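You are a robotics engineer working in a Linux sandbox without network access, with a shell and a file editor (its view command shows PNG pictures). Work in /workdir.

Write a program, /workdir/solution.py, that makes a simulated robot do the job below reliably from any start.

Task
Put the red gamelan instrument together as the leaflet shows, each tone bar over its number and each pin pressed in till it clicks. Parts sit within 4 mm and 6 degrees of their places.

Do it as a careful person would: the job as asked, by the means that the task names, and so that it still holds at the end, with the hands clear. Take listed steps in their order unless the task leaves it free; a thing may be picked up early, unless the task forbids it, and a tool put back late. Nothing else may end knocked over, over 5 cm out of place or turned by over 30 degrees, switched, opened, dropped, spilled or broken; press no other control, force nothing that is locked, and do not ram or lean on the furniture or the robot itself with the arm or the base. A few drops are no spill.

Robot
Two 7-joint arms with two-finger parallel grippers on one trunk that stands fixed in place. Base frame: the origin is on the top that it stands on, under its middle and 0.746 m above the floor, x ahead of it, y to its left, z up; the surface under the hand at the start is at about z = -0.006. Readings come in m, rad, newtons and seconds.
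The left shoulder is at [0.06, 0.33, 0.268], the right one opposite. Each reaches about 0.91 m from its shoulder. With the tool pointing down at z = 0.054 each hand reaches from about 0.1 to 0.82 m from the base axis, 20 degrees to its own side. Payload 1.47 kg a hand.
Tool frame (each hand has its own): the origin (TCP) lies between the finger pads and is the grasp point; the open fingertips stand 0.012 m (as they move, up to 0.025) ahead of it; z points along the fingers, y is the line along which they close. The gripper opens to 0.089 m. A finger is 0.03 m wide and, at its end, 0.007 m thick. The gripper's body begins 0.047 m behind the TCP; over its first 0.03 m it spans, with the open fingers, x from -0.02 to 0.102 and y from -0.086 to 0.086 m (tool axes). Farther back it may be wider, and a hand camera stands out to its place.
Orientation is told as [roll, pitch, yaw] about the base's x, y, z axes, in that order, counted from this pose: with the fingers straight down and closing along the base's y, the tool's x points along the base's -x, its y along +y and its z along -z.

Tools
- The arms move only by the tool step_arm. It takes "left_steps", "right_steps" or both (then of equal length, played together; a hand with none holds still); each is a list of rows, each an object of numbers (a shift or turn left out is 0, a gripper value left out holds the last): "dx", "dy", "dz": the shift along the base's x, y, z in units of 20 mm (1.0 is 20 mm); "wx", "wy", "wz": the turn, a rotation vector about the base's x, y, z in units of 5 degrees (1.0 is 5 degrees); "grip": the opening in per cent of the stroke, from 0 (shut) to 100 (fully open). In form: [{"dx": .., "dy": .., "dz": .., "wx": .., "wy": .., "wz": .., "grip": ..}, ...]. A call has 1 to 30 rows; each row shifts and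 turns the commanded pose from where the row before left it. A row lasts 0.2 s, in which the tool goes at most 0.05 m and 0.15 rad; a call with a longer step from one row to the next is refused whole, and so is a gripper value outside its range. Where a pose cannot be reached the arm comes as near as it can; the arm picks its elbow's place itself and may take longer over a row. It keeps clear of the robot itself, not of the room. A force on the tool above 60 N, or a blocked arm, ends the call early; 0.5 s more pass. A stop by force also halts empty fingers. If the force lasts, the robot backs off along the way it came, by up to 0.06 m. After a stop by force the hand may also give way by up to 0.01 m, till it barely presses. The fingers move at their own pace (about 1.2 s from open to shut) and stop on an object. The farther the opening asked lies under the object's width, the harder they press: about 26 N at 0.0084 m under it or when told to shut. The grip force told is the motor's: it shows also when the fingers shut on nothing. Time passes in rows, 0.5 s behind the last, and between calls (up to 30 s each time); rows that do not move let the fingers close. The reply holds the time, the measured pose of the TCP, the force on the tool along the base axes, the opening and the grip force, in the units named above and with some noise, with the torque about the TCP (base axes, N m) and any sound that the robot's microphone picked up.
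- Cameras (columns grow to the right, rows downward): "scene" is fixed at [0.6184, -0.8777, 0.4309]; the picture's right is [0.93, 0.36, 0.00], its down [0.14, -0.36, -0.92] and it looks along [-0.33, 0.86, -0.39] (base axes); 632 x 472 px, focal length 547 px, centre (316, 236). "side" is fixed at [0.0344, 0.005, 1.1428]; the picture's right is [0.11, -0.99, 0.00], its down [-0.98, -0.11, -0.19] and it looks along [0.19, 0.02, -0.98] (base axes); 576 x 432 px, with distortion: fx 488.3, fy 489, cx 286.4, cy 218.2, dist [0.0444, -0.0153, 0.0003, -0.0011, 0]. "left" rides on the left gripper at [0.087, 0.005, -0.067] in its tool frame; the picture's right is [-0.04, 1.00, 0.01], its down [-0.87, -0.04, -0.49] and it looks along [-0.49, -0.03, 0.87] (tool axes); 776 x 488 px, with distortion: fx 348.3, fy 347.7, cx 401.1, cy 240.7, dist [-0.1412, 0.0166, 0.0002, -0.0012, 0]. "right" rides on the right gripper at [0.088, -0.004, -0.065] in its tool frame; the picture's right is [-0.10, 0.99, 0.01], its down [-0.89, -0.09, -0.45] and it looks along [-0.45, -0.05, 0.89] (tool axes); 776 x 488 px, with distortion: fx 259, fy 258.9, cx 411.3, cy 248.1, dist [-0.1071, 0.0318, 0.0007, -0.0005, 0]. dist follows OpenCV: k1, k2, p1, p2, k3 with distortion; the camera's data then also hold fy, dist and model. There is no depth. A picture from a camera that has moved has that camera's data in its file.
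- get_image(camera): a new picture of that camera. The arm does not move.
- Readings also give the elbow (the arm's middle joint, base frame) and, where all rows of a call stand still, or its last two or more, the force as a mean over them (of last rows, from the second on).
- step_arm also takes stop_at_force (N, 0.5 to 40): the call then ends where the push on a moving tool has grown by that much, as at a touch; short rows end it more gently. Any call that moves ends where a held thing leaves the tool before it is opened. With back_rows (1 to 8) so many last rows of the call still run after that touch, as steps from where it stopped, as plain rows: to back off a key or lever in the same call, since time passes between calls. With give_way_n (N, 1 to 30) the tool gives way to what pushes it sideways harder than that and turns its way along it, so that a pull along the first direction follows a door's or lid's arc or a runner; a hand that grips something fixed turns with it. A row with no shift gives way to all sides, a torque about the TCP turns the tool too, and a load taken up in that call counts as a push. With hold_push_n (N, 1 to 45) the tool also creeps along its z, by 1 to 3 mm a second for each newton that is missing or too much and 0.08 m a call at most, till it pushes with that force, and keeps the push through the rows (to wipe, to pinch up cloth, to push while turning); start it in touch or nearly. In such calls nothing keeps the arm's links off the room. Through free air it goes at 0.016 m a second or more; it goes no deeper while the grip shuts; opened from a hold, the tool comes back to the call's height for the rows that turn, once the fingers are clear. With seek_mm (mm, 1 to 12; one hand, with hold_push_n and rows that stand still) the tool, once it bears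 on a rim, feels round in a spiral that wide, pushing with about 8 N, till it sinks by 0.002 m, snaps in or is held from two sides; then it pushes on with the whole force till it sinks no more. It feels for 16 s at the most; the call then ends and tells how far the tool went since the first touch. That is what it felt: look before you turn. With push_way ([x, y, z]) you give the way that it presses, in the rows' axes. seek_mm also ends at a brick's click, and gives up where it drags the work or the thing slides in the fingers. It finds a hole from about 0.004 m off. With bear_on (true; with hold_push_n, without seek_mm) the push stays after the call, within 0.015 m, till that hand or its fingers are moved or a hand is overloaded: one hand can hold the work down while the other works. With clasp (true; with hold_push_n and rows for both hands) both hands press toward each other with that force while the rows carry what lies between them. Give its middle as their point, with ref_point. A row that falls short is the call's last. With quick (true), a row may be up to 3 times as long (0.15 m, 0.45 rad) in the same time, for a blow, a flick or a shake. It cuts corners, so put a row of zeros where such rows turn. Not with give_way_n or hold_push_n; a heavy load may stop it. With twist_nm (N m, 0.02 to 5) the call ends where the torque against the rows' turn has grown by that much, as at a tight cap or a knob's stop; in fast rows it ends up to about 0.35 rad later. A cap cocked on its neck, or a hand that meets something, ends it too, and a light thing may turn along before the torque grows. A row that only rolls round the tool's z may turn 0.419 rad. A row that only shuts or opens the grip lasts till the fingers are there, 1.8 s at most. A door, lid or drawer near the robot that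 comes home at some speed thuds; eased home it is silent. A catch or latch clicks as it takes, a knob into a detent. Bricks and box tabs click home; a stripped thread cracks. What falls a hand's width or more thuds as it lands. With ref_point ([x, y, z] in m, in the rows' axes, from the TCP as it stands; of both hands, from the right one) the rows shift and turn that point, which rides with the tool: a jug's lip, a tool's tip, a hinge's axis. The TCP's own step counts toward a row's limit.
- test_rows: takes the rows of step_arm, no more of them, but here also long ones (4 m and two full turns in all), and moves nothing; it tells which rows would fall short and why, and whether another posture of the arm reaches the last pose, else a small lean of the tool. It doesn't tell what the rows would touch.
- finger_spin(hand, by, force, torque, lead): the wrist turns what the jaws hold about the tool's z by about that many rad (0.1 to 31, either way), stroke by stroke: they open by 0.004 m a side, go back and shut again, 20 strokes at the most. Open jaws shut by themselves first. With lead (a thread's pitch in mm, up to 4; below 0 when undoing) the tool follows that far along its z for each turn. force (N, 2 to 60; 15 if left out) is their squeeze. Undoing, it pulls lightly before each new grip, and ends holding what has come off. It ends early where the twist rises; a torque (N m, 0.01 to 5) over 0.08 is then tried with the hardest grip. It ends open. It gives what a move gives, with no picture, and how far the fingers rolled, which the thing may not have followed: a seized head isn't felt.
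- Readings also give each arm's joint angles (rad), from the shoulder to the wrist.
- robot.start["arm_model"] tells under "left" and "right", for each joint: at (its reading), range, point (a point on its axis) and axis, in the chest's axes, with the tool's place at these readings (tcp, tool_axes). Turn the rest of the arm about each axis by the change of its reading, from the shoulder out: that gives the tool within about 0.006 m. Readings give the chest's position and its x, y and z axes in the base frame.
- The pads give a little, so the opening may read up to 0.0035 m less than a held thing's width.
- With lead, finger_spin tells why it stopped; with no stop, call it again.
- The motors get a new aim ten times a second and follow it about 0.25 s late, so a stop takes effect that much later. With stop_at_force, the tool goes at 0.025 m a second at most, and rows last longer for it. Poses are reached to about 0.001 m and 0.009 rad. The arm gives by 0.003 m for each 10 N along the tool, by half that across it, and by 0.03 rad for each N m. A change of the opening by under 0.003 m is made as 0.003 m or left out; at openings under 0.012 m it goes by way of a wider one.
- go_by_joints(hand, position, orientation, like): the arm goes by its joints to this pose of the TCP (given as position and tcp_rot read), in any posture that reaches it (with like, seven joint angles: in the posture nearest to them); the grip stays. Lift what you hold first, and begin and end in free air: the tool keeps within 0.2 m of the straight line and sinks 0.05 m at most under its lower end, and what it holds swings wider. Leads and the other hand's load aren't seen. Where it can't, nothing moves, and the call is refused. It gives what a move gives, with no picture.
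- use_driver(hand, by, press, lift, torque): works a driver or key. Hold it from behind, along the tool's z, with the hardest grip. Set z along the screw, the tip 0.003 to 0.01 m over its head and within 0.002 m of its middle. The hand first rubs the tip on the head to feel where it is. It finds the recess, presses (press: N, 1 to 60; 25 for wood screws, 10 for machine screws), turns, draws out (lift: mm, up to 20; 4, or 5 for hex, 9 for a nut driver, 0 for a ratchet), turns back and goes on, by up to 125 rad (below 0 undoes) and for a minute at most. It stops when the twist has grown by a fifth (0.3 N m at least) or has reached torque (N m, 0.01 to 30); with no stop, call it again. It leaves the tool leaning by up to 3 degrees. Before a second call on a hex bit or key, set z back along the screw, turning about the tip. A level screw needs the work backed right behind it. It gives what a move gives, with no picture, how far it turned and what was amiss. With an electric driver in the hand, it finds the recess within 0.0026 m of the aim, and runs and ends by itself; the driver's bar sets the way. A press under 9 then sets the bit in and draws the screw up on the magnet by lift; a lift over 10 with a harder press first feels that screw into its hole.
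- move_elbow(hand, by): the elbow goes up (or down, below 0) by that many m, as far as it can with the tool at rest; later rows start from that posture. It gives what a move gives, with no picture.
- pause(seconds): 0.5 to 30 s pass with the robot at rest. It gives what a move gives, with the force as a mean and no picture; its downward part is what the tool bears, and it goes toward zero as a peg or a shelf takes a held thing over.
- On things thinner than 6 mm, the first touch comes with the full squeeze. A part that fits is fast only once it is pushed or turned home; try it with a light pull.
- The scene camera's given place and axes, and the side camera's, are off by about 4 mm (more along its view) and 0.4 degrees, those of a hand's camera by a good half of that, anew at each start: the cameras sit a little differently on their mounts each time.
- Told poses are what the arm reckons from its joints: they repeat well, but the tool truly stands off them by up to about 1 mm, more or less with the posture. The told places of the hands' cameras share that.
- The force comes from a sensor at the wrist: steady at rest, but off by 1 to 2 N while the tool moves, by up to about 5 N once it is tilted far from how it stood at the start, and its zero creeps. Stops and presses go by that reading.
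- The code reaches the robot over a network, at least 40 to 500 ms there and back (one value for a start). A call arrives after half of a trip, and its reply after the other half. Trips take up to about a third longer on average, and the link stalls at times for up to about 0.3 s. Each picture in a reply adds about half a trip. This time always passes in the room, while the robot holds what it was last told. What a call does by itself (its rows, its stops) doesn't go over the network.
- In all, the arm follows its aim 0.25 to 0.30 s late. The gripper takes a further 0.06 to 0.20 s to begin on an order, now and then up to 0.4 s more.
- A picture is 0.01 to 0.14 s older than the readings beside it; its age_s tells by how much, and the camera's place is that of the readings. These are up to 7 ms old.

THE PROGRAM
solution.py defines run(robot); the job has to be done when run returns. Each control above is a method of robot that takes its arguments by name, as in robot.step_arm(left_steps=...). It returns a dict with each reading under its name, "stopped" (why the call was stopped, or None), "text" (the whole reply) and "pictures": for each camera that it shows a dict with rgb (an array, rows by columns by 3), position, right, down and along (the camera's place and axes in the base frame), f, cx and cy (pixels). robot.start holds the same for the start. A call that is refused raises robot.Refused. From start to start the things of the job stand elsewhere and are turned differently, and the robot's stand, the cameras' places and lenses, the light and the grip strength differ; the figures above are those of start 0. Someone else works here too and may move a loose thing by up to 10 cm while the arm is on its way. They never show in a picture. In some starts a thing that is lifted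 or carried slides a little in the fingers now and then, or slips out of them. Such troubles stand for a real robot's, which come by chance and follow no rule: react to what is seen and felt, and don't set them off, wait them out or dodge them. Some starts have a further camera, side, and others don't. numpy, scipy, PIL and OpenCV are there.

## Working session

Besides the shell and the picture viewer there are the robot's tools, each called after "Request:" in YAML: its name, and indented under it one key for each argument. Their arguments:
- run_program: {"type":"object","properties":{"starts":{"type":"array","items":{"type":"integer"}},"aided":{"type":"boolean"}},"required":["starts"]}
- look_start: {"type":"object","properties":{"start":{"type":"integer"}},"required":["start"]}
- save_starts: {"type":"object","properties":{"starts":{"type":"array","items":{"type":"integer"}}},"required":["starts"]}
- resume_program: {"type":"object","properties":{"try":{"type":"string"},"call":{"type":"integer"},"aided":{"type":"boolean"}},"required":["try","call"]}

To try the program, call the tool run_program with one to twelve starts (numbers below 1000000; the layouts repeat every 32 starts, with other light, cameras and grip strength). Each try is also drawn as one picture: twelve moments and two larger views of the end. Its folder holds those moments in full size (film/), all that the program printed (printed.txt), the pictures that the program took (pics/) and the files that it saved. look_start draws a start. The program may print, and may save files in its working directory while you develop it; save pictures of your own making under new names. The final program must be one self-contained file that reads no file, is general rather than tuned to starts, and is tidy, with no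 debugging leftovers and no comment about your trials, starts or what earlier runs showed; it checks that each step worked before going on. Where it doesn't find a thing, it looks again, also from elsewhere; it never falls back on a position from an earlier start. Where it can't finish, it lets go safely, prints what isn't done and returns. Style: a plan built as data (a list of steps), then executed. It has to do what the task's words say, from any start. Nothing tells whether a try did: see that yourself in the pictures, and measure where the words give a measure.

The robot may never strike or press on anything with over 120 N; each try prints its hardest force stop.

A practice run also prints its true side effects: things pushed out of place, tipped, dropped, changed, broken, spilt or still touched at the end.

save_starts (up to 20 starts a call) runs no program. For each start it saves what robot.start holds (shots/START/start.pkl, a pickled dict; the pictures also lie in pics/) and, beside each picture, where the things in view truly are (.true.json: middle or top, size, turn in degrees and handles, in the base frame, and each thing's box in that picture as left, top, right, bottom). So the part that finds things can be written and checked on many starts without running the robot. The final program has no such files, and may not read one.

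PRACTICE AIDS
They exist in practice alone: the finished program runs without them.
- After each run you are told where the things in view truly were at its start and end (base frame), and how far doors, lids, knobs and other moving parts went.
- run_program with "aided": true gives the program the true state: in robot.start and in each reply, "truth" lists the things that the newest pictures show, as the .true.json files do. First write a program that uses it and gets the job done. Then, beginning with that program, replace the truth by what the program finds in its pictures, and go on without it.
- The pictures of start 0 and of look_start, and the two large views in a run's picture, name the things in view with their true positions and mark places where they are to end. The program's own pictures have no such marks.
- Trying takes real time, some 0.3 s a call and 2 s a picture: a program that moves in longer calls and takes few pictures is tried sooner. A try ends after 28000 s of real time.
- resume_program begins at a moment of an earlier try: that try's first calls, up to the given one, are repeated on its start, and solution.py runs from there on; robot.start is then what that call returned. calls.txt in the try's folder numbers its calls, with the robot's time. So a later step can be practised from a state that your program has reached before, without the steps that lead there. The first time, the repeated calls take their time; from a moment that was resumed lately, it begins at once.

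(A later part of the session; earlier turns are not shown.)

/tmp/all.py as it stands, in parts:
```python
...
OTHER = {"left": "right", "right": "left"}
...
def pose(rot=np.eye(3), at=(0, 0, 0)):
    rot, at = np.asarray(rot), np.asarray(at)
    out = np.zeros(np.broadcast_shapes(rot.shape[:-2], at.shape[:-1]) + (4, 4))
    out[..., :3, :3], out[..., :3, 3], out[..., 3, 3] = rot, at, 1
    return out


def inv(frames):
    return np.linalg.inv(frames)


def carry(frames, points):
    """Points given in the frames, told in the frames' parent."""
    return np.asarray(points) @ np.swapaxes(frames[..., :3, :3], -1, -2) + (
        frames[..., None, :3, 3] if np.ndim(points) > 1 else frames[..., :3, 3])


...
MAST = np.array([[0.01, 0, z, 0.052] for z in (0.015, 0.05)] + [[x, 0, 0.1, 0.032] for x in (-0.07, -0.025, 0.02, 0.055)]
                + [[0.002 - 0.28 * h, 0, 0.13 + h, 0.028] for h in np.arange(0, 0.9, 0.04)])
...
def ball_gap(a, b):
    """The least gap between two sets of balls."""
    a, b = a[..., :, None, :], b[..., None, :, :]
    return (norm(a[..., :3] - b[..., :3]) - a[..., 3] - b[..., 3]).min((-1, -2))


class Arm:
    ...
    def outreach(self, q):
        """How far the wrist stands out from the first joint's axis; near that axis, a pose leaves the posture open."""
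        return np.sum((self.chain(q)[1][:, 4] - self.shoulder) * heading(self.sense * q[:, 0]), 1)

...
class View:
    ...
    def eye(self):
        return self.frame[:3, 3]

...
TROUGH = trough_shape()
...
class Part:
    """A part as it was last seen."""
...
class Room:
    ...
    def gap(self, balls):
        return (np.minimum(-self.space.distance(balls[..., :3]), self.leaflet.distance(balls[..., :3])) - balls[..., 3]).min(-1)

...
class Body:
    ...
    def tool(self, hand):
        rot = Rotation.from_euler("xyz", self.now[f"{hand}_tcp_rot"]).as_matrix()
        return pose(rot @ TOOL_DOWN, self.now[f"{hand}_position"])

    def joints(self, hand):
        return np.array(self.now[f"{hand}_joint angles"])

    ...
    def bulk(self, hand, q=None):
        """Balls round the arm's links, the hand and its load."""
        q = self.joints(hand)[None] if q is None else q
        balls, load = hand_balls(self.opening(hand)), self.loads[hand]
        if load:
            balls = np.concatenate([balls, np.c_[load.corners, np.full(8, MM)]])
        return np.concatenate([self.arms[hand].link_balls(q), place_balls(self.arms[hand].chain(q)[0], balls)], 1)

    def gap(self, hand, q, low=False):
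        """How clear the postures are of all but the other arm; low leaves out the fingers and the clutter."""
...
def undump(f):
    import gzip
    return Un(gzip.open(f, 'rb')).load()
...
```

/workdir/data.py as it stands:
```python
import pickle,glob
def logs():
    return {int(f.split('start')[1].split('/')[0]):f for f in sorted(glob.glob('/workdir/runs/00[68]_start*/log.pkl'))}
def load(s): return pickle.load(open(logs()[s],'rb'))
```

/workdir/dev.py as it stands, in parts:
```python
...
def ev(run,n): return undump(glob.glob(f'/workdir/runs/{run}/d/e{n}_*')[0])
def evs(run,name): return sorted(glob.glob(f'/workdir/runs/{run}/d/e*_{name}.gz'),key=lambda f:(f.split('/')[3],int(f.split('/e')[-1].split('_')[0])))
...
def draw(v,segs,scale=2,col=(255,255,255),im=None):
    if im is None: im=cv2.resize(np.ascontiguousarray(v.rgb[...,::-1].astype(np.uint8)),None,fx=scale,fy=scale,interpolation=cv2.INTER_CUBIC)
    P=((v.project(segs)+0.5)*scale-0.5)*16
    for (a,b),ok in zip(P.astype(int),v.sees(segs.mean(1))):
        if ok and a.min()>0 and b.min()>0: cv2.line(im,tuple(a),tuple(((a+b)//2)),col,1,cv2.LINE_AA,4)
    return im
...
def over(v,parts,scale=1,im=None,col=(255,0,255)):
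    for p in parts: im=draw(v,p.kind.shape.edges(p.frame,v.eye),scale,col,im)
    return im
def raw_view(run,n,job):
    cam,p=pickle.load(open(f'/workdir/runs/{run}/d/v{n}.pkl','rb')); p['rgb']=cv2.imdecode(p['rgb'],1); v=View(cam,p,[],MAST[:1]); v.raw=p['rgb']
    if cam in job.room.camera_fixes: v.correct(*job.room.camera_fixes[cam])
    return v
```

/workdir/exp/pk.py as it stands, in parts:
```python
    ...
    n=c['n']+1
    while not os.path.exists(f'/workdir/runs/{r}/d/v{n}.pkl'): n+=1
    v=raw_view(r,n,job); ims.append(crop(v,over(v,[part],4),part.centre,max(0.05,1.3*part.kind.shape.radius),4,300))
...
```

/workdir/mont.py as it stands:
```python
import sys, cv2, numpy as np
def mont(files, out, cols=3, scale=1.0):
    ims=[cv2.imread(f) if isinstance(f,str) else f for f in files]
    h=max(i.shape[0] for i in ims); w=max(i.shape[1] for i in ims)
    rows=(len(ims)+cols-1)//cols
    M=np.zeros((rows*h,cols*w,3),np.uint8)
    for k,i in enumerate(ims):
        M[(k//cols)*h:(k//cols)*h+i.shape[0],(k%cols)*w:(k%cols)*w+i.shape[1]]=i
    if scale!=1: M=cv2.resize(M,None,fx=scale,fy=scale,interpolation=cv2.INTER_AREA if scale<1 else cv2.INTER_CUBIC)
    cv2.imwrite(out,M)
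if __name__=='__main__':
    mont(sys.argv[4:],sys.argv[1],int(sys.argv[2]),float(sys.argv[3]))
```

Request:
run_program:
  starts: [38,40,43,45,57,58,59,44]

```text
start 38: the program ran to its end; ended at 1243 s after 648 calls; force stops 0; side effects: none; picture: runs/024_start38/film.png
truly, at the start (base frame, m): saron trough middle [0.261, 0.168, 0.029], turned -84.0 degrees; tone bar middle [0.298, -0.204, 0.018], turned 166.0 degrees; tone bar middle [0.33, 0.518, 0.019], turned 1.0 degrees; tone bar middle [0.201, 0.505, 0.019], turned 3.0 degrees; tone bar middle [0.366, -0.228, 0.018], turned 157.0 degrees; tone bar middle [0.225, -0.166, 0.018], turned 163.0 degrees; tone bar middle [0.394, 0.552, 0.019], turned 178.0 degrees; tone bar middle [0.258, 0.524, 0.019], turned 4.0 degrees; end scroll middle [0.538, 0.457, 0.012], turned 23.0 degrees; end scroll middle [0.622, -0.227, 0.012], turned 85.0 degrees; wooden mallet middle [0.454, -0.173, 0.02], turned -85.0 degrees; bar pin middle [0.51, 0.091, 0.0], turned 15.0 degrees; bar pin middle [0.409, 0.172, 0.0], turned -15.0 degrees; bar pin middle [0.515, -0.026, 0.0], turned -7.0 degrees; bar pin middle [0.526, -0.175, 0.0], turned 146.0 degrees; bar pin middle [0.409, 0.307, 0.0], turned 124.0 degrees
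truly, at the end (base frame, m): saron trough middle [0.261, 0.168, 0.029], turned -84.0 degrees; tone bar middle [0.265, 0.331, 0.052], turned -83.0 degrees; tone bar middle [0.272, 0.277, 0.052], turned -84.0 degrees; tone bar middle [0.277, 0.223, 0.052], turned -84.0 degrees; tone bar middle [0.284, 0.17, 0.052], turned -84.0 degrees; tone bar middle [0.288, 0.116, 0.052], turned -84.0 degrees; tone bar middle [0.295, 0.063, 0.052], turned -84.0 degrees; tone bar middle [0.301, 0.011, 0.052], turned -84.0 degrees; end scroll middle [0.307, -0.046, 0.068], turned -84.0 degrees; end scroll middle [0.26, 0.388, 0.068], turned 96.0 degrees; wooden mallet middle [0.183, 0.166, 0.026], turned -84.0 degrees; bar pin middle [0.234, 0.219, 0.049], turned -87.0 degrees; bar pin middle [0.261, 0.06, 0.049], turned -90.0 degrees; bar pin middle [0.225, 0.272, 0.049], turned -176.0 degrees; bar pin middle [0.216, 0.325, 0.049], turned -82.0 degrees; bar pin middle [0.252, 0.113, 0.049], turned -76.0 degrees
Trying to take the hands away: the left arm cannot get out of the way
Trying to take the hands away: the left arm cannot get out of the way
Trying to take the hands away: the left arm cannot get out of the way
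Trying to take the hands away: the left arm cannot get out of the way
Trying to take the hands away: the left arm cannot get out of the way
Trying to take the hands away: the left arm cannot get out of the way
Trying to take the hands away: the left arm cannot get out of the way
Trying to take the hands away: the left arm cannot get out of the way
Trying to take the hands away: the left arm cannot get out of the way
Trying to take the hands away: the left arm cannot get out of the way
Trying to take the hands away: the left arm cannot get out of the way
Trying to take the hands away: the left arm cannot get out of the way
Not done: take the hands away
The instrument is complete.
real 1545 cpu 137 sim 1242 calls 648 MB 420

start 40: the program ran to its end; ended at 1481 s after 813 calls; force stops 0; side effects: none; picture: runs/024_start40/film.png
truly, at the start (base frame, m): saron trough middle [0.329, 0.078, 0.035], turned -91.0 degrees; tone bar middle [0.351, -0.292, 0.021], turned 10.0 degrees; tone bar middle [0.279, -0.327, 0.021], turned -159.0 degrees; tone bar middle [0.382, 0.422, 0.022], turned 175.0 degrees; tone bar middle [0.227, 0.433, 0.022], turned 163.0 degrees; tone bar middle [0.455, 0.399, 0.022], turned 172.0 degrees; tone bar middle [0.311, 0.412, 0.022], turned -180.0 degrees; tone bar middle [0.208, -0.343, 0.021], turned -134.0 degrees; end scroll middle [0.565, 0.45, 0.017], turned 172.0 degrees; end scroll middle [0.603, -0.226, 0.017], turned 56.0 degrees; wooden mallet middle [0.432, -0.347, 0.025], turned -87.0 degrees; bar pin middle [0.522, 0.111, 0.005], turned -6.0 degrees; bar pin middle [0.559, 0.278, 0.005], turned 53.0 degrees; bar pin middle [0.606, 0.343, 0.005], turned -128.0 degrees; bar pin middle [0.54,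 0.021, 0.005], turned -149.0 degrees; bar pin middle [0.136, -0.048, 0.005], turned -138.0 degrees
truly, at the end (base frame, m): saron trough middle [0.329, 0.078, 0.035], turned -91.0 degrees; tone bar middle [0.358, 0.242, 0.058], turned -92.0 degrees; tone bar middle [0.356, 0.187, 0.058], turned -91.0 degrees; tone bar middle [0.355, 0.132, 0.058], turned -92.0 degrees; tone bar middle [0.352, 0.077, 0.058], turned -91.0 degrees; tone bar middle [0.352, 0.022, 0.058], turned -91.0 degrees; tone bar middle [0.35, -0.032, 0.058], turned -92.0 degrees; tone bar middle [0.349, -0.086, 0.058], turned -91.0 degrees; end scroll middle [0.348, -0.144, 0.074], turned -91.0 degrees; end scroll middle [0.359, 0.299, 0.074], turned 89.0 degrees; wooden mallet middle [0.25, 0.087, 0.031], turned -91.0 degrees; bar pin middle [0.316, -0.031, 0.055], turned 98.0 degrees; bar pin middle [0.31, 0.133, 0.055], turned -106.0 degrees; bar pin middle [0.308, 0.188, 0.055], turned -71.0 degrees; bar pin middle [0.312, 0.078, 0.055], turned -75.0 degrees; bar pin middle [0.306, 0.243, 0.055], turned 94.0 degrees
Trying to press in the pin of tone bar 7: the fingers did not get hold of the pin
Trying to press in the pin of tone bar 7: the fingers did not get hold of the pin
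The instrument is complete.
real 1776 cpu 167 sim 1481 calls 813 MB 428

start 43: the program ran to its end; ended at 1491 s after 808 calls; force stops 0; side effects: none; picture: runs/024_start43/film.png
truly, at the start (base frame, m): saron trough middle [0.333, 0.17, 0.032], turned -94.0 degrees; tone bar middle [0.292, -0.179, 0.018], turned -172.0 degrees; tone bar middle [0.222, 0.539, 0.018], turned 167.0 degrees; tone bar middle [0.351, 0.544, 0.018], turned 5.0 degrees; tone bar middle [0.427, 0.518, 0.018], turned 3.0 degrees; tone bar middle [0.295, 0.538, 0.018], turned 5.0 degrees; tone bar middle [0.362, -0.201, 0.018], turned -4.0 degrees; tone bar middle [0.23, -0.194, 0.018], turned 177.0 degrees; end scroll middle [0.551, 0.596, 0.013], turned 173.0 degrees; end scroll middle [0.63, -0.09, 0.013], turned -62.0 degrees; wooden mallet middle [0.449, -0.215, 0.022], turned -74.0 degrees; bar pin middle [0.187, 0.29, 0.001], turned -176.0 degrees; bar pin middle [0.539, 0.438, 0.001], turned -166.0 degrees; bar pin middle [0.453, 0.073, 0.001], turned -119.0 degrees; bar pin middle [0.505, 0.289, 0.001], turned 75.0 degrees; bar pin middle [0.551, 0.07, 0.001], turned -62.0 degrees
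truly, at the end (base frame, m): saron trough middle [0.333, 0.17, 0.032], turned -94.0 degrees; tone bar middle [0.37, 0.337, 0.055], turned -94.0 degrees; tone bar middle [0.366, 0.28, 0.055], turned -93.0 degrees; tone bar middle [0.362, 0.224, 0.055], turned -94.0 degrees; tone bar middle [0.358, 0.168, 0.055], turned -94.0 degrees; tone bar middle [0.354, 0.112, 0.055], turned -94.0 degrees; tone bar middle [0.35, 0.055, 0.055], turned -94.0 degrees; tone bar middle [0.346, 0.0, 0.055], turned -94.0 degrees; end scroll middle [0.342, -0.06, 0.073], turned -94.0 degrees; end scroll middle [0.373, 0.397, 0.073], turned 86.0 degrees; wooden mallet middle [0.253, 0.183, 0.028], turned -94.0 degrees; bar pin middle [0.315, 0.115, 0.052], turned -105.0 degrees; bar pin middle [0.316, 0.284, 0.052], turned -90.0 degrees; bar pin middle [0.314, 0.002, 0.052], turned 98.0 degrees; bar pin middle [0.314, 0.058, 0.052], turned 98.0 degrees; bar pin middle [0.317, 0.341, 0.052], turned -92.0 degrees
Trying to lay tone bar 3 over its number: the tone bar 3 slipped
Trying to press in the pin of tone bar 5: the fingers did not get hold of the pin
Trying to press in the pin of tone bar 7: the pin slipped
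Trying to fit the left scroll: the scroll slipped
The instrument is complete.
real 1842 cpu 205 sim 1491 calls 808 MB 477

start 45: the program ran to its end; ended at 1594 s after 915 calls; force stops 0; side effects: none; picture: runs/024_start45/film.png
truly, at the start (base frame, m): saron trough middle [0.287, -0.201, 0.032], turned -95.0 degrees; tone bar middle [0.191, -0.604, 0.017], turned -155.0 degrees; tone bar middle [0.389, 0.182, 0.018], turned 3.0 degrees; tone bar middle [0.451, 0.192, 0.018], turned 5.0 degrees; tone bar middle [0.303, 0.18, 0.018], turned -172.0 degrees; tone bar middle [0.263, -0.556, 0.017], turned -164.0 degrees; tone bar middle [0.236, 0.184, 0.018], turned 15.0 degrees; tone bar middle [0.142, -0.635, 0.017], turned -151.0 degrees; end scroll middle [0.59, 0.114, 0.013], turned 107.0 degrees; end scroll middle [0.44, -0.416, 0.046], turned 96.0 degrees; wooden mallet middle [0.514, -0.565, 0.022], turned -95.0 degrees; bar pin middle [0.497, -0.283, 0.001], turned -34.0 degrees; bar pin middle [0.378, 0.07, 0.001], turned 143.0 degrees; bar pin middle [0.417, -0.134, 0.001], turned -16.0 degrees; bar pin middle [0.089, -0.227, 0.001], turned -125.0 degrees; bar pin middle [0.485, -0.036, 0.001], turned -106.0 degrees
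truly, at the end (base frame, m): saron trough middle [0.287, -0.201, 0.032], turned -95.0 degrees; tone bar middle [0.326, -0.032, 0.055], turned -94.0 degrees; tone bar middle [0.322, -0.089, 0.055], turned -95.0 degrees; tone bar middle [0.317, -0.146, 0.055], turned -95.0 degrees; tone bar middle [0.312, -0.203, 0.055], turned -95.0 degrees; tone bar middle [0.307, -0.259, 0.055], turned -94.0 degrees; tone bar middle [0.303, -0.317, 0.055], turned -94.0 degrees; tone bar middle [0.299, -0.373, 0.055], turned -95.0 degrees; end scroll middle [0.293, -0.434, 0.073], turned -95.0 degrees; end scroll middle [0.331, 0.028, 0.073], turned 86.0 degrees; wooden mallet middle [0.207, -0.186, 0.028], turned -94.0 degrees; bar pin middle [0.273, -0.028, 0.052], turned -105.0 degrees; bar pin middle [0.268, -0.257, 0.052], turned 85.0 degrees; bar pin middle [0.265, -0.371, 0.052], turned 97.0 degrees; bar pin middle [0.269, -0.2, 0.052], turned 96.0 degrees; bar pin middle [0.27, -0.142, 0.053], turned -88.0 degrees
Trying to lay the mallet in its cradles: the trough is not where it was
Trying to lay the mallet in its cradles: the right arm cannot get out of the way
Trying to lay the mallet in its cradles: the mallet does not go in
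Trying to lay the mallet in its cradles: the trough is not where it was
Trying to lay the mallet in its cradles: the trough is not where it was
The instrument is complete.
real 2020 cpu 211 sim 1594 calls 915 MB 469

start 57: the program ran to its end; ended at 1717 s after 770 calls; force stops 0; side effects: none; picture: runs/024_start57/film.png
truly, at the start (base frame, m): saron trough middle [0.272, -0.108, 0.03], turned -97.0 degrees; tone bar middle [0.375, 0.287, 0.018], turned -4.0 degrees; tone bar middle [0.236, 0.3, 0.018], turned -21.0 degrees; tone bar middle [0.213, -0.481, 0.017], turned -13.0 degrees; tone bar middle [0.273, -0.507, 0.017], turned 178.0 degrees; tone bar middle [0.437, 0.274, 0.018], turned -171.0 degrees; tone bar middle [0.135, -0.473, 0.017], turned -3.0 degrees; tone bar middle [0.295, 0.302, 0.018], turned -25.0 degrees; end scroll middle [0.483, 0.072, 0.044], turned -115.0 degrees; end scroll middle [0.568, -0.449, 0.013], turned -100.0 degrees; wooden mallet middle [0.397, -0.527, 0.021], turned -99.0 degrees; bar pin middle [0.507, 0.016, 0.001], turned 69.0 degrees; bar pin middle [0.43, -0.265, 0.001], turned -109.0 degrees; bar pin middle [0.531, 0.24, 0.001], turned 112.0 degrees; bar pin middle [0.228, 0.177, 0.001], turned -88.0 degrees; bar pin middle [0.405, -0.193, 0.001], turned -117.0 degrees
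truly, at the end (base frame, m): saron trough middle [0.272, -0.108, 0.03], turned -97.0 degrees; tone bar middle [0.316, 0.049, 0.053], turned -97.0 degrees; tone bar middle [0.31, -0.005, 0.053], turned -97.0 degrees; tone bar middle [0.302, -0.057, 0.053], turned -97.0 degrees; tone bar middle [0.296, -0.111, 0.053], turned -97.0 degrees; tone bar middle [0.289, -0.166, 0.053], turned -98.0 degrees; tone bar middle [0.281, -0.218, 0.053], turned -98.0 degrees; tone bar middle [0.275, -0.272, 0.053], turned -98.0 degrees; end scroll middle [0.267, -0.328, 0.069], turned -97.0 degrees; end scroll middle [0.323, 0.105, 0.069], turned 83.0 degrees; wooden mallet middle [0.197, -0.091, 0.027], turned -97.0 degrees; bar pin middle [0.252, -0.16, 0.05], turned -104.0 degrees; bar pin middle [0.266, 0.056, 0.05], turned -111.0 degrees; bar pin middle [0.263, 0.002, 0.051], turned -88.0 degrees; bar pin middle [0.255, -0.106, 0.05], turned -109.0 degrees; bar pin middle [0.248, -0.213, 0.051], turned 74.0 degrees
Trying to press in the pin of tone bar 1: the fingers did not get hold of the pin
Trying to fit the left scroll: go_by_joints was refused: it found no way there; nothing moved
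Trying to fit the left scroll: go_by_joints was refused: it found no way there; nothing moved
Trying to take the hands away: the right arm cannot get out of the way
Trying to take the hands away: the right arm cannot get out of the way
Trying to take the hands away: the right arm cannot get out of the way
Trying to take the hands away: the right arm cannot get out of the way
Trying to take the hands away: the right arm cannot get out of the way
The instrument is complete.
real 1989 cpu 174 sim 1717 calls 770 MB 545

start 58: the program ran to its end; ended at 1313 s after 672 calls; force stops 0; side effects: none; picture: runs/024_start58/film.png
truly, at the start (base frame, m): saron trough middle [0.304, 0.175, 0.032], turned -93.0 degrees; tone bar middle [0.319, -0.156, 0.019], turned 22.0 degrees; tone bar middle [0.301, 0.545, 0.018], turned 155.0 degrees; tone bar middle [0.378, -0.157, 0.019], turned -155.0 degrees; tone bar middle [0.367, 0.529, 0.018], turned 170.0 degrees; tone bar middle [0.157, 0.6, 0.018], turned -37.0 degrees; tone bar middle [0.226, 0.59, 0.018], turned 129.0 degrees; tone bar middle [0.251, -0.17, 0.019], turned -171.0 degrees; end scroll middle [0.573, 0.41, 0.018], turned 23.0 degrees; end scroll middle [0.6, -0.096, 0.014], turned 172.0 degrees; wooden mallet middle [0.356, -0.297, 0.007], turned 9.0 degrees; bar pin middle [0.463, 0.308, 0.002], turned -140.0 degrees; bar pin middle [0.528, 0.505, 0.002], turned -1.0 degrees; bar pin middle [0.556, 0.171, 0.002], turned 137.0 degrees; bar pin middle [0.597, 0.507, 0.002], turned 112.0 degrees; bar pin middle [0.438, 0.113, 0.002], turned 121.0 degrees
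truly, at the end (base frame, m): saron trough middle [0.304, 0.175, 0.032], turned -93.0 degrees; tone bar middle [0.336, 0.337, 0.054], turned -93.0 degrees; tone bar middle [0.334, 0.283, 0.054], turned -93.0 degrees; tone bar middle [0.331, 0.228, 0.054], turned -93.0 degrees; tone bar middle [0.329, 0.174, 0.054], turned -93.0 degrees; tone bar middle [0.326, 0.119, 0.054], turned -93.0 degrees; tone bar middle [0.323, 0.065, 0.054], turned -93.0 degrees; tone bar middle [0.32, 0.012, 0.054], turned -93.0 degrees; end scroll middle [0.317, -0.046, 0.071], turned -93.0 degrees; end scroll middle [0.339, 0.395, 0.071], turned 87.0 degrees; wooden mallet middle [0.228, 0.187, 0.028], turned -93.0 degrees; bar pin middle [0.287, 0.122, 0.052], turned -103.0 degrees; bar pin middle [0.287, 0.231, 0.052], turned -92.0 degrees; bar pin middle [0.287, 0.176, 0.053], turned 92.0 degrees; bar pin middle [0.286, 0.285, 0.051], turned -86.0 degrees; bar pin middle [0.288, 0.013, 0.052], turned -83.0 degrees
The instrument is complete.
real 1602 cpu 152 sim 1312 calls 672 MB 467

start 59: the program ran to its end; ended at 1676 s after 836 calls; force stops 0; side effects: none; picture: runs/024_start59/film.png
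truly, at the start (base frame, m): saron trough middle [0.271, -0.192, 0.028], turned -97.0 degrees; tone bar middle [0.133, -0.569, 0.016], turned -33.0 degrees; tone bar middle [0.325, 0.191, 0.015], turned -18.0 degrees; tone bar middle [0.4, 0.185, 0.015], turned -21.0 degrees; tone bar middle [0.201, 0.265, 0.015], turned -41.0 degrees; tone bar middle [0.194, -0.588, 0.016], turned -38.0 degrees; tone bar middle [0.076, -0.513, 0.016], turned -59.0 degrees; end scroll middle [0.433, -0.036, 0.042], turned -110.0 degrees; end scroll middle [0.565, -0.511, 0.01], turned -143.0 degrees; wooden mallet middle [0.383, -0.558, 0.018], turned -134.0 degrees; bar pin middle [0.534, -0.116, -0.002], turned -136.0 degrees; bar pin middle [0.526, -0.262, -0.002], turned -169.0 degrees; bar pin middle [0.529, -0.199, -0.002], turned -108.0 degrees; bar pin middle [0.449, 0.124, -0.002], turned 96.0 degrees; bar pin middle [0.518, 0.031, -0.002], turned 170.0 degrees; bar pin middle [0.445, -0.119, -0.003], turned 158.0 degrees
truly, at the end (base frame, m): saron trough middle [0.271, -0.192, 0.028], turned -97.0 degrees; tone bar middle [0.315, -0.028, 0.051], turned -97.0 degrees; tone bar middle [0.308, -0.084, 0.051], turned -97.0 degrees; tone bar middle [0.302, -0.14, 0.051], turned -97.0 degrees; tone bar middle [0.294, -0.196, 0.051], turned -97.0 degrees; tone bar middle [0.288, -0.252, 0.051], turned -97.0 degrees; tone bar middle [0.282, -0.307, 0.051], turned -97.0 degrees; tone bar middle [0.275, -0.362, 0.051], turned -97.0 degrees; end scroll middle [0.322, 0.03, 0.069], turned 83.0 degrees; end scroll middle [0.268, -0.421, 0.069], turned -97.0 degrees; wooden mallet middle [0.192, -0.175, 0.024], turned -97.0 degrees; bar pin middle [0.25, -0.246, 0.048],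 turned -108.0 degrees; bar pin middle [0.26, -0.078, 0.048], turned 101.0 degrees; bar pin middle [0.263, -0.022, 0.048], turned 85.0 degrees; bar pin middle [0.257, -0.134, 0.048], turned -96.0 degrees; bar pin middle [0.254, -0.19, 0.048], turned 92.0 degrees
Trying to press in the pin of tone bar 6: the pin is no longer where it was
Trying to lay the mallet in its cradles: the mallet does not go in
The instrument is complete.
real 2028 cpu 189 sim 1676 calls 836 MB 477

start 44: the program ran to its end; ended at 1642 s after 742 calls; force stops 0; side effects: none; picture: runs/024_start44/film.png
truly, at the start (base frame, m): saron trough middle [0.269, 0.181, 0.035], turned -87.0 degrees; tone bar middle [0.199, 0.564, 0.022], turned -21.0 degrees; tone bar middle [0.148, 0.586, 0.022], turned 154.0 degrees; tone bar middle [0.278, -0.207, 0.024], turned 178.0 degrees; tone bar middle [0.296, 0.562, 0.022], turned -6.0 degrees; tone bar middle [0.365, -0.202, 0.024], turned -3.0 degrees; tone bar middle [0.397, 0.562, 0.022], turned -33.0 degrees; tone bar middle [0.225, -0.209, 0.024], turned -5.0 degrees; end scroll middle [0.573, 0.498, 0.018], turned -35.0 degrees; end scroll middle [0.567, -0.118, 0.018], turned 114.0 degrees; wooden mallet middle [0.118, -0.112, 0.011], turned -75.0 degrees; bar pin middle [0.485, 0.362, 0.006], turned 38.0 degrees; bar pin middle [0.494, 0.145, 0.006], turned 65.0 degrees; bar pin middle [0.397, 0.05, 0.006], turned 93.0 degrees; bar pin middle [0.396, 0.163, 0.006], turned -92.0 degrees; bar pin middle [0.348, 0.472, 0.006], turned -6.0 degrees
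truly, at the end (base frame, m): saron trough middle [0.269, 0.181, 0.035], turned -87.0 degrees; tone bar middle [0.285, 0.345, 0.058], turned -87.0 degrees; tone bar middle [0.287, 0.291, 0.058], turned -86.0 degrees; tone bar middle [0.29, 0.238, 0.058], turned -87.0 degrees; tone bar middle [0.294, 0.183, 0.058], turned -87.0 degrees; tone bar middle [0.296, 0.13, 0.058], turned -87.0 degrees; tone bar middle [0.3, 0.075, 0.058], turned -87.0 degrees; tone bar middle [0.301, 0.021, 0.058], turned -87.0 degrees; end scroll middle [0.305, -0.036, 0.074], turned -87.0 degrees; end scroll middle [0.281, 0.401, 0.074], turned 93.0 degrees; wooden mallet middle [0.192, 0.185, 0.032], turned -87.0 degrees; bar pin middle [0.246, 0.234, 0.055], turned -80.0 degrees; bar pin middle [0.24, 0.288, 0.055], turned -157.0 degrees; bar pin middle [0.271, 0.02, 0.055], turned -100.0 degrees; bar pin middle [0.265, 0.073, 0.055], turned 82.0 degrees; bar pin middle [0.258, 0.127, 0.055], turned -68.0 degrees
Trying to press in the pin of tone bar 4: the pin is no longer where it was
The instrument is complete.
real 1965 cpu 199 sim 1642 calls 742 MB 440
```

```bash
cd /workdir && ls runs/024_start38 runs/024_start38/film | tr '\n' ' '; echo; grep -n '!! carry_out\|make_room\|REFUSED\|thud' runs/024_start*/log.txt | sed 's/runs.024_start//; s/.log.txt:[0-9]*:/ /; s/it found no.*//' | cut -c1-150; ./lg 024_start38 636 650 130
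```

```text
runs/024_start38: calls.txt d film film.png joints.txt log.txt pics printed.txt solution.py texts.txt  runs/024_start38/film: 00_0s.png 01_34s.png 02_106s.png 03_148s.png 04_209s.png 05_293s.png 06_456s.png 07_624s.png 08_814s.png 09_956s.png 10_1121s.png 11_1243s.png 
40 [398 722s] REFUSED go_by_joints left [1.12, -0.0, 0.27, 2.2, -0.0, 0.94, -1.3] [0.97, -0.09, 0.13, 2.38, 0.73, 0.67, 0.09] 
40 [604 1104s] !! carry_out e103 the fingers did not get hold of the pin
40 [622 1140s] !! carry_out e107 the fingers did not get hold of the pin
40 [632 1155s] make_room e114 <pin [450.  -51.    4.7] 0.92> -> False (0.0s)
43 [103 199s] !! carry_out e19 the tone bar 3 slipped
43 [436 778s] !! carry_out e85 the fingers did not get hold of the pin
43 [492 872s] make_room e98 <pin [504.5 288.2   1.1] 0.63> -> False (0.0s)
43 [568 1026s] make_room e109 <pin [453.   72.5   1.1] 0.90> -> True (0.6s)
43 [588 1068s] !! carry_out e106 the pin slipped
43 [651 1182s] !! carry_out e120 the scroll slipped
44 [391 864s] !! carry_out e77 the pin is no longer where it was
44 [393 866s] REFUSED go_by_joints left [-0.41, -0.42, -0.02, 2.61, -0.02, 0.95, -0.53] [0.07, -1.37, 0.0, 3.1, 0.53, 1.64, -2.54] 
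45 [682 1220s] !! carry_out e118 the trough is not where it was
45 [702 1252s] !! carry_out e124 the right arm cannot get out of the way
45 [787 1367s] !! carry_out e129 the mallet does not go in
45 [824 1430s] !! carry_out e136 the trough is not where it was
45 [862 1500s] !! carry_out e143 the trough is not where it was
57 [285 656s] !! carry_out e59 the fingers did not get hold of the pin
57 [648 1449s] REFUSED go_by_joints right [1.4, -0.03, 0.1, 2.25, 0.01, 0.92, -1.28] [1.12, -0.39, 0.05, 2.31, 1.07, 0.66, -0.16] 
57 [650 1452s] !! carry_out e107 go_by_joints was refused: 
57 [653 1456s] REFUSED go_by_joints right [1.36, -0.09, 0.08, 2.26, 0.18, 0.87, -1.07] [1.13, 0.02, 0.04, 1.68, -0.04, 1.05, -1.54] 
58 [366 715s] REFUSED go_by_joints right [0.79, 1.05, 0.05, 0.61, -0.05, 1.48, -1.55] [0.78, -0.0, 0.0, 2.39, 1.44, 0.52, 1.12] 
59 [518 1072s] !! carry_out e93 the pin is no longer where it was
59 [787 1581s] !! carry_out e130 the mallet does not go in
[636 1223s] r st [-0.1 -0. -14.5] sf=4.0 p [184.9 154.1 62.3] F [0.9 0.4 -1.8] w 12.9
[637 1225s] r st [-0.4 -0.2 -12.3] sf=4.0 p [184.4 153.8 50.3] F [0.5 0.3 -1.7] w 12.9
[638 1226s] r st [0 0 0] p [184.5 153.8 50.4] F [0.5 0.3 -1.2] w 22.4
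[639 1228s] r st [0. -0.1 35. ] sf=20 p [184.2 154.1 85.9] F [0.8 0.2 -1.6] w 22.4
[640 1230s] r st [0. 0. 81.2] p [183.4 153.9 166.9] F [0.3 -0.2 -1.5] w 22.4
[641 1232s] r go p [442.4 -255. 576.7] F [0.2 0.9 -1.8] w 22.4
[642 1235s] r go p [215. -485.8 560.1] F [0.8 0.2 -1.7] w 22.4
[643 1238s] l go p [202.3 158.1 216.6] F [0.3 -0.4 0. ] w 26.7
[645 1241s] l st [-82.8 -9.5 -29.2] p [119.7 148.7 187.2] F [0.5 -0.4 0. ] w 26.7
[647 1242s] l st [-50.8 -10.8 -8.7] p [68.4 137.9 178.3] F [0.3 -0.4 0.1] w 26.7
[648 1242s] trough_drift 0 -> [0.7 -0.4 0. 0. 0. 0. ] (0.0s)
[648 1242s] follow_trough -> [0. 0. 0. 0. 0. -0.] (0.0s)
[648 1242s] trough_drift -> [0.7 -0.4 0. 0. 0. 0. ] (0.0s)
[648 1242s] sits e115 lay the mallet in its cradles -> True (0.1s)
```

```bash
cd /workdir && cat > exp/park.py <<'E'
from dev import *
def parts(b,h,q):
    B=b.bulk(h,q); return dict(room=b.room.gap(B),ceil=(B[...,2]-B[...,3]).min(1)-b.room.ceiling,mast=ball_gap(B,MAST),berth=ball_gap(B,b.arms[OTHER[h]].berth),col=ball_gap(B[:,12:],b.arms[h].column)-.015,own=ball_gap(B[:,12:],B[:,:5])-.015,other=ball_gap(B,b.bulk(OTHER[h]))-.05,out=b.arms[h].outreach(q))
for r,e,h in (('024_start38',115,'left'),('024_start57',int(evs('024_start57','sits')[-1].split('/e')[-1].split('_')[0]),'right'),('024_start45',129,'right')):
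    b=ev(r,e)['job'].body; q=b.joints(h)[None]; print(r,h,q,b.tool(h)[:3,3],b.tool(h)[:3,2],{k:int(v[0]*1e3) for k,v in parts(b,h,q).items()})
J=np.concatenate([np.loadtxt(f,usecols=range(2,26)) for f in glob.glob('/workdir/runs/024*/joints.txt')]); d=np.abs(J[:,7:14]-J[:,14:21]).max(1); o=J[:,21]
for a,b in zip((-1,0,.06,.1,.12,.14,.16,.2,.3,.5),(0,.06,.1,.12,.14,.16,.2,.3,.5,1)):
    m=(o>a)&(o<=b); print(a,b,m.sum(),np.percentile(d[m],[50,90,100]).round(2) if m.any() else '')
for j in J[d>0.3]: print(j[7:14].round(2),j[14:21].round(2),j[21:])
E
./py exp/park.py | sed 's/\[ */[/g; s/  */ /g'; ./evl 024_start45 660 915 120 | grep -v 'choose\|take_stock\|follow_tr' | head -60
```

```text
024_start38 left [[1.082 -0.826 1.033 2.726 -0.009 1.403 2.21 ]] [0.068 0.138 0.178] [0.693 0.231 -0.683] {'room': 346, 'ceil': 30, 'mast': 9, 'berth': 264, 'col': 74, 'own': 116, 'other': 198, 'out': 82}
024_start57 right [[1.038 -1.054 1.072 2.787 0.154 1.171 1.566]] [0.065 -0.089 0.183] [0.668 0.024 -0.744] {'room': 447, 'ceil': 34, 'mast': 11, 'berth': 230, 'col': 102, 'own': 73, 'other': 204, 'out': 58}
024_start45 right [[1.133 -1.173 0.967 2.84 0.173 1.452 1.984]] [0.079 -0.161 0.187] [0.634 -0.164 -0.756] {'room': 471, 'ceil': 29, 'mast': 38, 'berth': 293, 'col': 46, 'own': 22, 'other': 38, 'out': 60}
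-1 0 0 
0 0.06 4 [0.03 0.06 0.06]
0.06 0.1 10 [0.01 0.05 0.08]
0.1 0.12 10 [0.02 0.03 0.03]
0.12 0.14 20 [0.02 0.04 0.11]
0.14 0.16 319 [0.01 0.07 0.09]
0.16 0.2 112 [0.01 0.05 0.14]
0.2 0.3 299 [0.01 0.04 0.08]
0.3 0.5 463 [0.04 0.14 0.46]
0.5 1 87 [0.02 0.04 0.06]
[1.22 0.03 0. 2.17 0. 0.94 -0.77] [0.92 0.03 0.3 2.17 -0.01 0.94 -0.76] [0.383 0.018 3.4 ]
[1.22 0.03 0. 2.17 0. 0.94 -0.7 ] [0.75 0.03 0.46 2.17 -0.02 0.94 -0.69] [0.383 0.019 3.7 ]
[1.65 0.01 0. 1.89 -0.31 1.46 2.32] [1.23 0.01 0.42 1.89 -0.31 1.46 2.32] [0.404 0.03 1.6 ]
[1.05 -0. 0. 2.14 -0.01 1. -2.04] [0.71 -0. 0.35 2.14 -0.01 1.01 -2.03] [0.382 0.016 1.8 ]
[0.86 -0.03 0. 2.39 1.14 0.38 -1.88] [0.45 -0.03 0.4 2.39 1.15 0.39 -1.88] [0.339 0.03 4.1 ]
[1.29 -0.04 0. 2.26 0. 0.93 -0.23] [0.96 -0.05 0.34 2.26 0.02 0.92 -0.24] [0.36 0.02 1.5 ]
[0.77 0.02 0. 2.32 0.99 0.59 1.44] [0.45 0.02 0.32 2.32 0.99 0.58 1.44] [0.359 0.029 3.1 ]
[660 1181s] trough_drift 0 -> [-0.5 0.1 0. 0. 0. 0. ]
[660 1181s] trough_drift -> [-0.5 0.1 0. 0. 0. 0. ]
[660 1181s] seen_near -> [-0.9 0. 1. 0. -0.1 0. ]
[660 1181s] sits e117 fit the right scroll -> True
[660 1181s] >> carry_out e118 lay the mallet in its cradles
[674 1208s] >> insert e122 right lay the mallet in its cradles
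[677 1215s] trough_drift -> [-0. 0.4 0. 0. 0. -0.1]
[682 1220s] !! trough_drift the trough is not where it was
[682 1220s] !! insert e122 the trough is not where it was
[682 1220s] !! carry_out e118 the trough is not where it was
[683 1221s] >> set_down e123 right
[690 1238s] >> carry_out e124 lay the mallet in its cradles
[696 1245s] trough_drift 0 -> [-0.3 -0.2 -0. 0. 0. -0. ]
[696 1245s] trough_drift -> [-0.3 -0.2 -0. 0. 0. -0. ]
[696 1245s] sits e125 lay the mallet in its cradles -> False
[702 1252s] !! pick_up e128 the right arm cannot get out of the way
[702 1252s] !! carry_out e124 the right arm cannot get out of the way
[702 1252s] >> carry_out e129 lay the mallet in its cradles
[709 1263s] trough_drift 0 -> [-0.3 -0.1 -0. 0. 0. -0. ]
[709 1263s] trough_drift -> [-0.3 -0.1 -0. 0. 0. -0. ]
[709 1263s] sits e130 lay the mallet in its cradles -> False
[725 1294s] >> insert e134 left lay the mallet in its cradles
[729 1302s] trough_drift -> [-0. 0.1 -0. 0. 0. 0. ]
[734 1307s] trough_drift -> [-0.1 0.1 0. 0. 0. 0. ]
[739 1313s] trough_drift -> [-0. 0.2 -0. 0. 0. 0. ]
[744 1318s] trough_drift -> [-0.1 0. 0. 0. 0. 0.1]
[749 1323s] trough_drift -> [0. -0.1 -0. 0. 0. 0. ]
[754 1329s] trough_drift -> [-0.2 0.1 0. 0. 0. 0. ]
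[759 1334s] trough_drift -> [-0.1 0.2 -0. 0. 0. 0. ]
[764 1339s] trough_drift -> [-0. 0.2 -0. 0. 0. -0. ]
[769 1345s] trough_drift -> [-0.2 -0. 0. 0. 0. 0. ]
[774 1350s] trough_drift -> [-0.1 -0. -0. 0. 0. 0.1]
[779 1356s] trough_drift -> [-0.1 0.1 0. 0. 0. 0. ]
[784 1362s] trough_drift -> [-0.2 -0.1 0. 0. 0. 0. ]
[787 1367s] !! insert e134 the mallet does not go in
[787 1367s] !! carry_out e129 the mallet does not go in
[788 1368s] >> set_down e135 left
[797 1388s] >> carry_out e136 lay the mallet in its cradles
[804 1395s] trough_drift 0 -> [-0.1 -0.1 -0. 0. 0. 0. ]
[804 1395s] trough_drift -> [-0.1 -0.1 -0. 0. 0. 0. ]
[804 1395s] sits e137 lay the mallet in its cradles -> False
[820 1422s] >> insert e141 left lay the mallet in its cradles
[824 1430s] !! trough_drift the trough is not where it was
[824 1430s] !! insert e141 the trough is not where it was
[824 1430s] !! carry_out e136 the trough is not where it was
[825 1431s] >> set_down e142 left
[833 1449s] >> carry_out e143 lay the mallet in its cradles
[841 1460s] trough_drift 0 -> [-0.3 -0.3 -0. 0. 0. 0. ]
[841 1460s] trough_drift -> [-0.3 -0.3 -0. 0. 0. 0. ]
[841 1460s] sits e144 lay the mallet in its cradles -> False
[858 1492s] >> insert e148 left lay the mallet in its cradles
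[862 1500s] !! trough_drift the trough is not where it was
[862 1500s] !! insert e148 the trough is not where it was
[862 1500s] !! carry_out e143 the trough is not where it was
[863 1501s] >> set_down e149 left
[871 1521s] >> carry_out e150 lay the mallet in its cradles
[877 1528s] trough_drift 0 -> [-0.2 -0.1 -0. 0. 0. 0. ]
[877 1528s] trough_drift -> [-0.2 -0.1 -0. 0. 0. 0. ]
[877 1528s] sits e151 lay the mallet in its cradles -> False
[896 1562s] >> insert e155 left lay the mallet in its cradles
```

```bash
cd /workdir && ./lg 024_start45 670 682 110 | grep -v drift; echo; ./lg 024_start45 728 753 100 | grep TOUCH;  echo; ./lg 024_start45 897 906 100; echo; ./lg 024_start59 722 742 100 | grep -v drift; cat > exp/m45.py <<'E'
from dev import *
ims=[]
for r,e,ns in (('024_start45',122,(677,682)),('024_start45',134,(729,)),('024_start45',141,(824,)),('024_start45',148,(862,)),('024_start59',None,(0,))):
    if e is None:
        f=[f for f in evs(r,'insert')][-2]; c=undump(f); n=c['n']+1
        while not os.path.exists(f'/workdir/runs/{r}/d/v{n}.pkl'): n+=1
        ns=[n]
    else: c=ev(r,e)
    job=c['job']; h=c['args'][0]; load=job.body.loads[h]
    for n in ns:
        v=raw_view(r,n,job); T=v.frame@inv(job.room.camera_fixes[h][0])@inv(job.body.mounts[h])
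        im=over(v,[Part(load.kind,T@load.frame)],1); im=draw(v,carry(job.room.trough@pose(job.room.scale*np.eye(3)),TROUGH.segments),1,(255,255,0),im); cv2.putText(im,f'{r} {n}',(4,14),0,0.5,(0,255,255)); ims.append(cv2.resize(im,None,fx=.8,fy=.8,interpolation=cv2.INTER_AREA))
mont(ims,'v/a.png',2)
E
./py exp/m45.py
```

```text
[671 1203s] r st [-0.2 0.1 -50.2] sf=4.0 p [512.7 -572.2 41.4] F [1.4 0.2 -0.4] w 24.4
[672 1205s] r st [0 0 0] p [512.6 -572.2 41.5] F [1.6 0.2 -0.2] w 13.7
[673 1206s] r st [0. 0. 30.] sf=40 p [512.4 -572.6 71.1] F [1.5 0. -0.9] w 13.7
[674 1208s] r st [0. 0. 106.7] p [512.3 -572. 177.5] F [1.1 0.2 -1.1] w 13.7
[674 1208s] >> insert e122 right lay the mallet in its cradles
[675 1210s] r go p [211.3 -194.7 181.4] F [1. 0.4 -0.2] w 13.7
[676 1215s] r st [0.7 -0.2 -104.7] sf=6.0 p [211.8 -194.6 76.7] F [1.2 0.5 -0.1] w 13.7
[678 1217s] r st [0.2 -0.3 -13. ] sf=4.0 p [211.7 -194.7 63.5] F [1.2 0.2 -0.2] w 13.7
[679 1218s] r st [0.3 -0.2 -12.8] sf=4.0 p [212.1 -194.6 60.8] F [1. 0.4 0.1] w 13.7 TOUCH
[680 1219s] r st [0. 0. 12.] p [211.8 -194.9 73.2] F [1.3 0.3 -0.1] w 13.7
[681 1220s] r st [0.2 0. 3.5] sf=6.0 p [211.5 -194.8 76. ] F [1.3 0.3 -0.4] w 13.7
[682 1220s] !! insert e122 the trough is not where it was
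[682 1220s] !! carry_out e118 the trough is not where it was

[731 1306s] l st [0.1 -0. -13.1] sf=4.0 p [212.1 -195.5 61.3] F [0. -0.3 -0.3] w 13.7 TOUCH
[736 1311s] l st [0.7 -0.7 -12.9] sf=4.0 p [211.9 -195. 60.5] F [-0.2 -0.2 -0.4] w 13.7 TOUCH
[741 1316s] l st [0.8 0.4 -13.2] sf=4.0 p [211.6 -199. 61.1] F [0.3 -0.8 -0.5] w 13.7 TOUCH
[746 1321s] l st [0.9 0.1 -12.1] sf=4.0 p [211.8 -193. 61.2] F [0. -0.5 -0.2] w 13.7 TOUCH
[751 1327s] l st [-0.2 -0.4 -13.8] sf=4.0 p [210.1 -197.1 60.8] F [-0.5 0.2 0.3] w 13.7 TOUCH

[897 1563s] r go p [215.8 -485.8 559.9] F [1.4 0. -0.4] w 23.3
[898 1565s] l go p [206.4 -201.1 177.6] F [0.3 -0.6 -0.5] w 13.7
[899 1571s] l st [-1.2 0.3 -100.1] sf=6.0 p [202.8 -201.4 76.9] F [0.3 -0.6 -0.2] w 13.7
[900 1571s] trough_drift -> [0.1 0.6 0. 0. 0. 0. ] (0.0s)
[901 1573s] l st [2.4 0.6 -12.4] sf=4.0 p [205.4 -200.4 64. ] F [0.3 -0.7 -0.2] w 13.7
[902 1575s] l st [-0.2 -0.4 -12.5] sf=4.0 p [205.7 -200.5 51.1] F [0.4 -0.7 -0.3] w 13.7
[903 1576s] l st [0 0 0] p [205.7 -200.6 51. ] F [0.3 -0.6 0.2] w 23.3
[904 1578s] l st [-0.1 -0.1 35. ] sf=20 p [205.8 -200.9 86.3] F [0.4 -0.6 0. ] w 23.3
[905 1579s] l st [0. 0. 88.7] p [205.3 -200.7 175. ] F [0.3 -0.4 -0.4] w 23.3
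[906 1581s] l go p [420.1 183.5 454.9] F [0.1 -0.4 0.2] w 23.3

[723 1490s] r st [0.3 -0.2 -49.2] sf=4.0 p [378.2 -563.2 37.1] F [0.7 0.4 -0.4] w 24.5
[724 1492s] r st [0 0 0] p [378.2 -563.2 37.2] F [0.9 0.2 0. ] w 13.2
[725 1494s] r st [0. 0. 30.] sf=40 p [378.4 -562.9 67.8] F [0.5 0.7 -0.6] w 13.2
[726 1495s] r st [0. 0. 104.1] p [378.1 -563. 172. ] F [0.7 0.4 -0.2] w 13.2
[726 1495s] >> insert e134 right lay the mallet in its cradles
[727 1498s] r go p [197.6 -183.5 175.3] F [0.5 0.6 -0.1] w 13.2
[728 1503s] r st [0.4 -0.1 -102.5] sf=6.0 p [197.9 -183.7 72.3] F [0.6 0.6 0.2] w 13.2
[730 1505s] r st [0.1 0.1 -12.5] sf=4.0 p [198.4 -183.6 60. ] F [0.5 0.4 0. ] w 13.2
[731 1507s] r st [-0.4 0. -13.2] sf=4.0 p [197.6 -183.5 55.9] F [0.4 0.4 1.2] w 13.2 TOUCH
[732 1508s] r st [0. 0. 12.] p [197.4 -183.4 68.2] F [0.5 0.4 -0.1] w 13.2
[733 1509s] r st [0.6 -0.2 4.6] sf=6.0 p [198.6 -183.9 72.7] F [0.6 0.5 0. ] w 13.2
[735 1512s] r st [-0.6 0.3 -12.9] sf=4.0 p [197.9 -183.3 59.3] F [0.6 0.2 0.1] w 13.2
[736 1513s] r st [0.1 -0.3 -12.5] sf=4.0 p [198.5 -183.1 55.8] F [0.1 0.5 0.9] w 13.2 TOUCH
[737 1514s] r st [0. 0. 12.] p [197.7 -183.1 67.7] F [0.5 0.6 0.1] w 13.2
[738 1515s] r st [0.3 -0.5 5.1] sf=6.0 p [198.7 -183.8 73. ] F [0.7 0.3 0.2] w 13.2
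[740 1518s] r st [-0.4 3.2 -13.2] sf=4.0 p [197.4 -180.6 60. ] F [0.7 0.7 0.1] w 13.2
[741 1519s] r st [0.9 -0. -13.2] sf=4.0 p [198. -180.3 55.6] F [0.2 0.7 1. ] w 13.2 TOUCH
[742 1521s] r st [0. 0. 12.] p [197.7 -180.3 67.9] F [0.5 0.6 0.2] w 13.2
```

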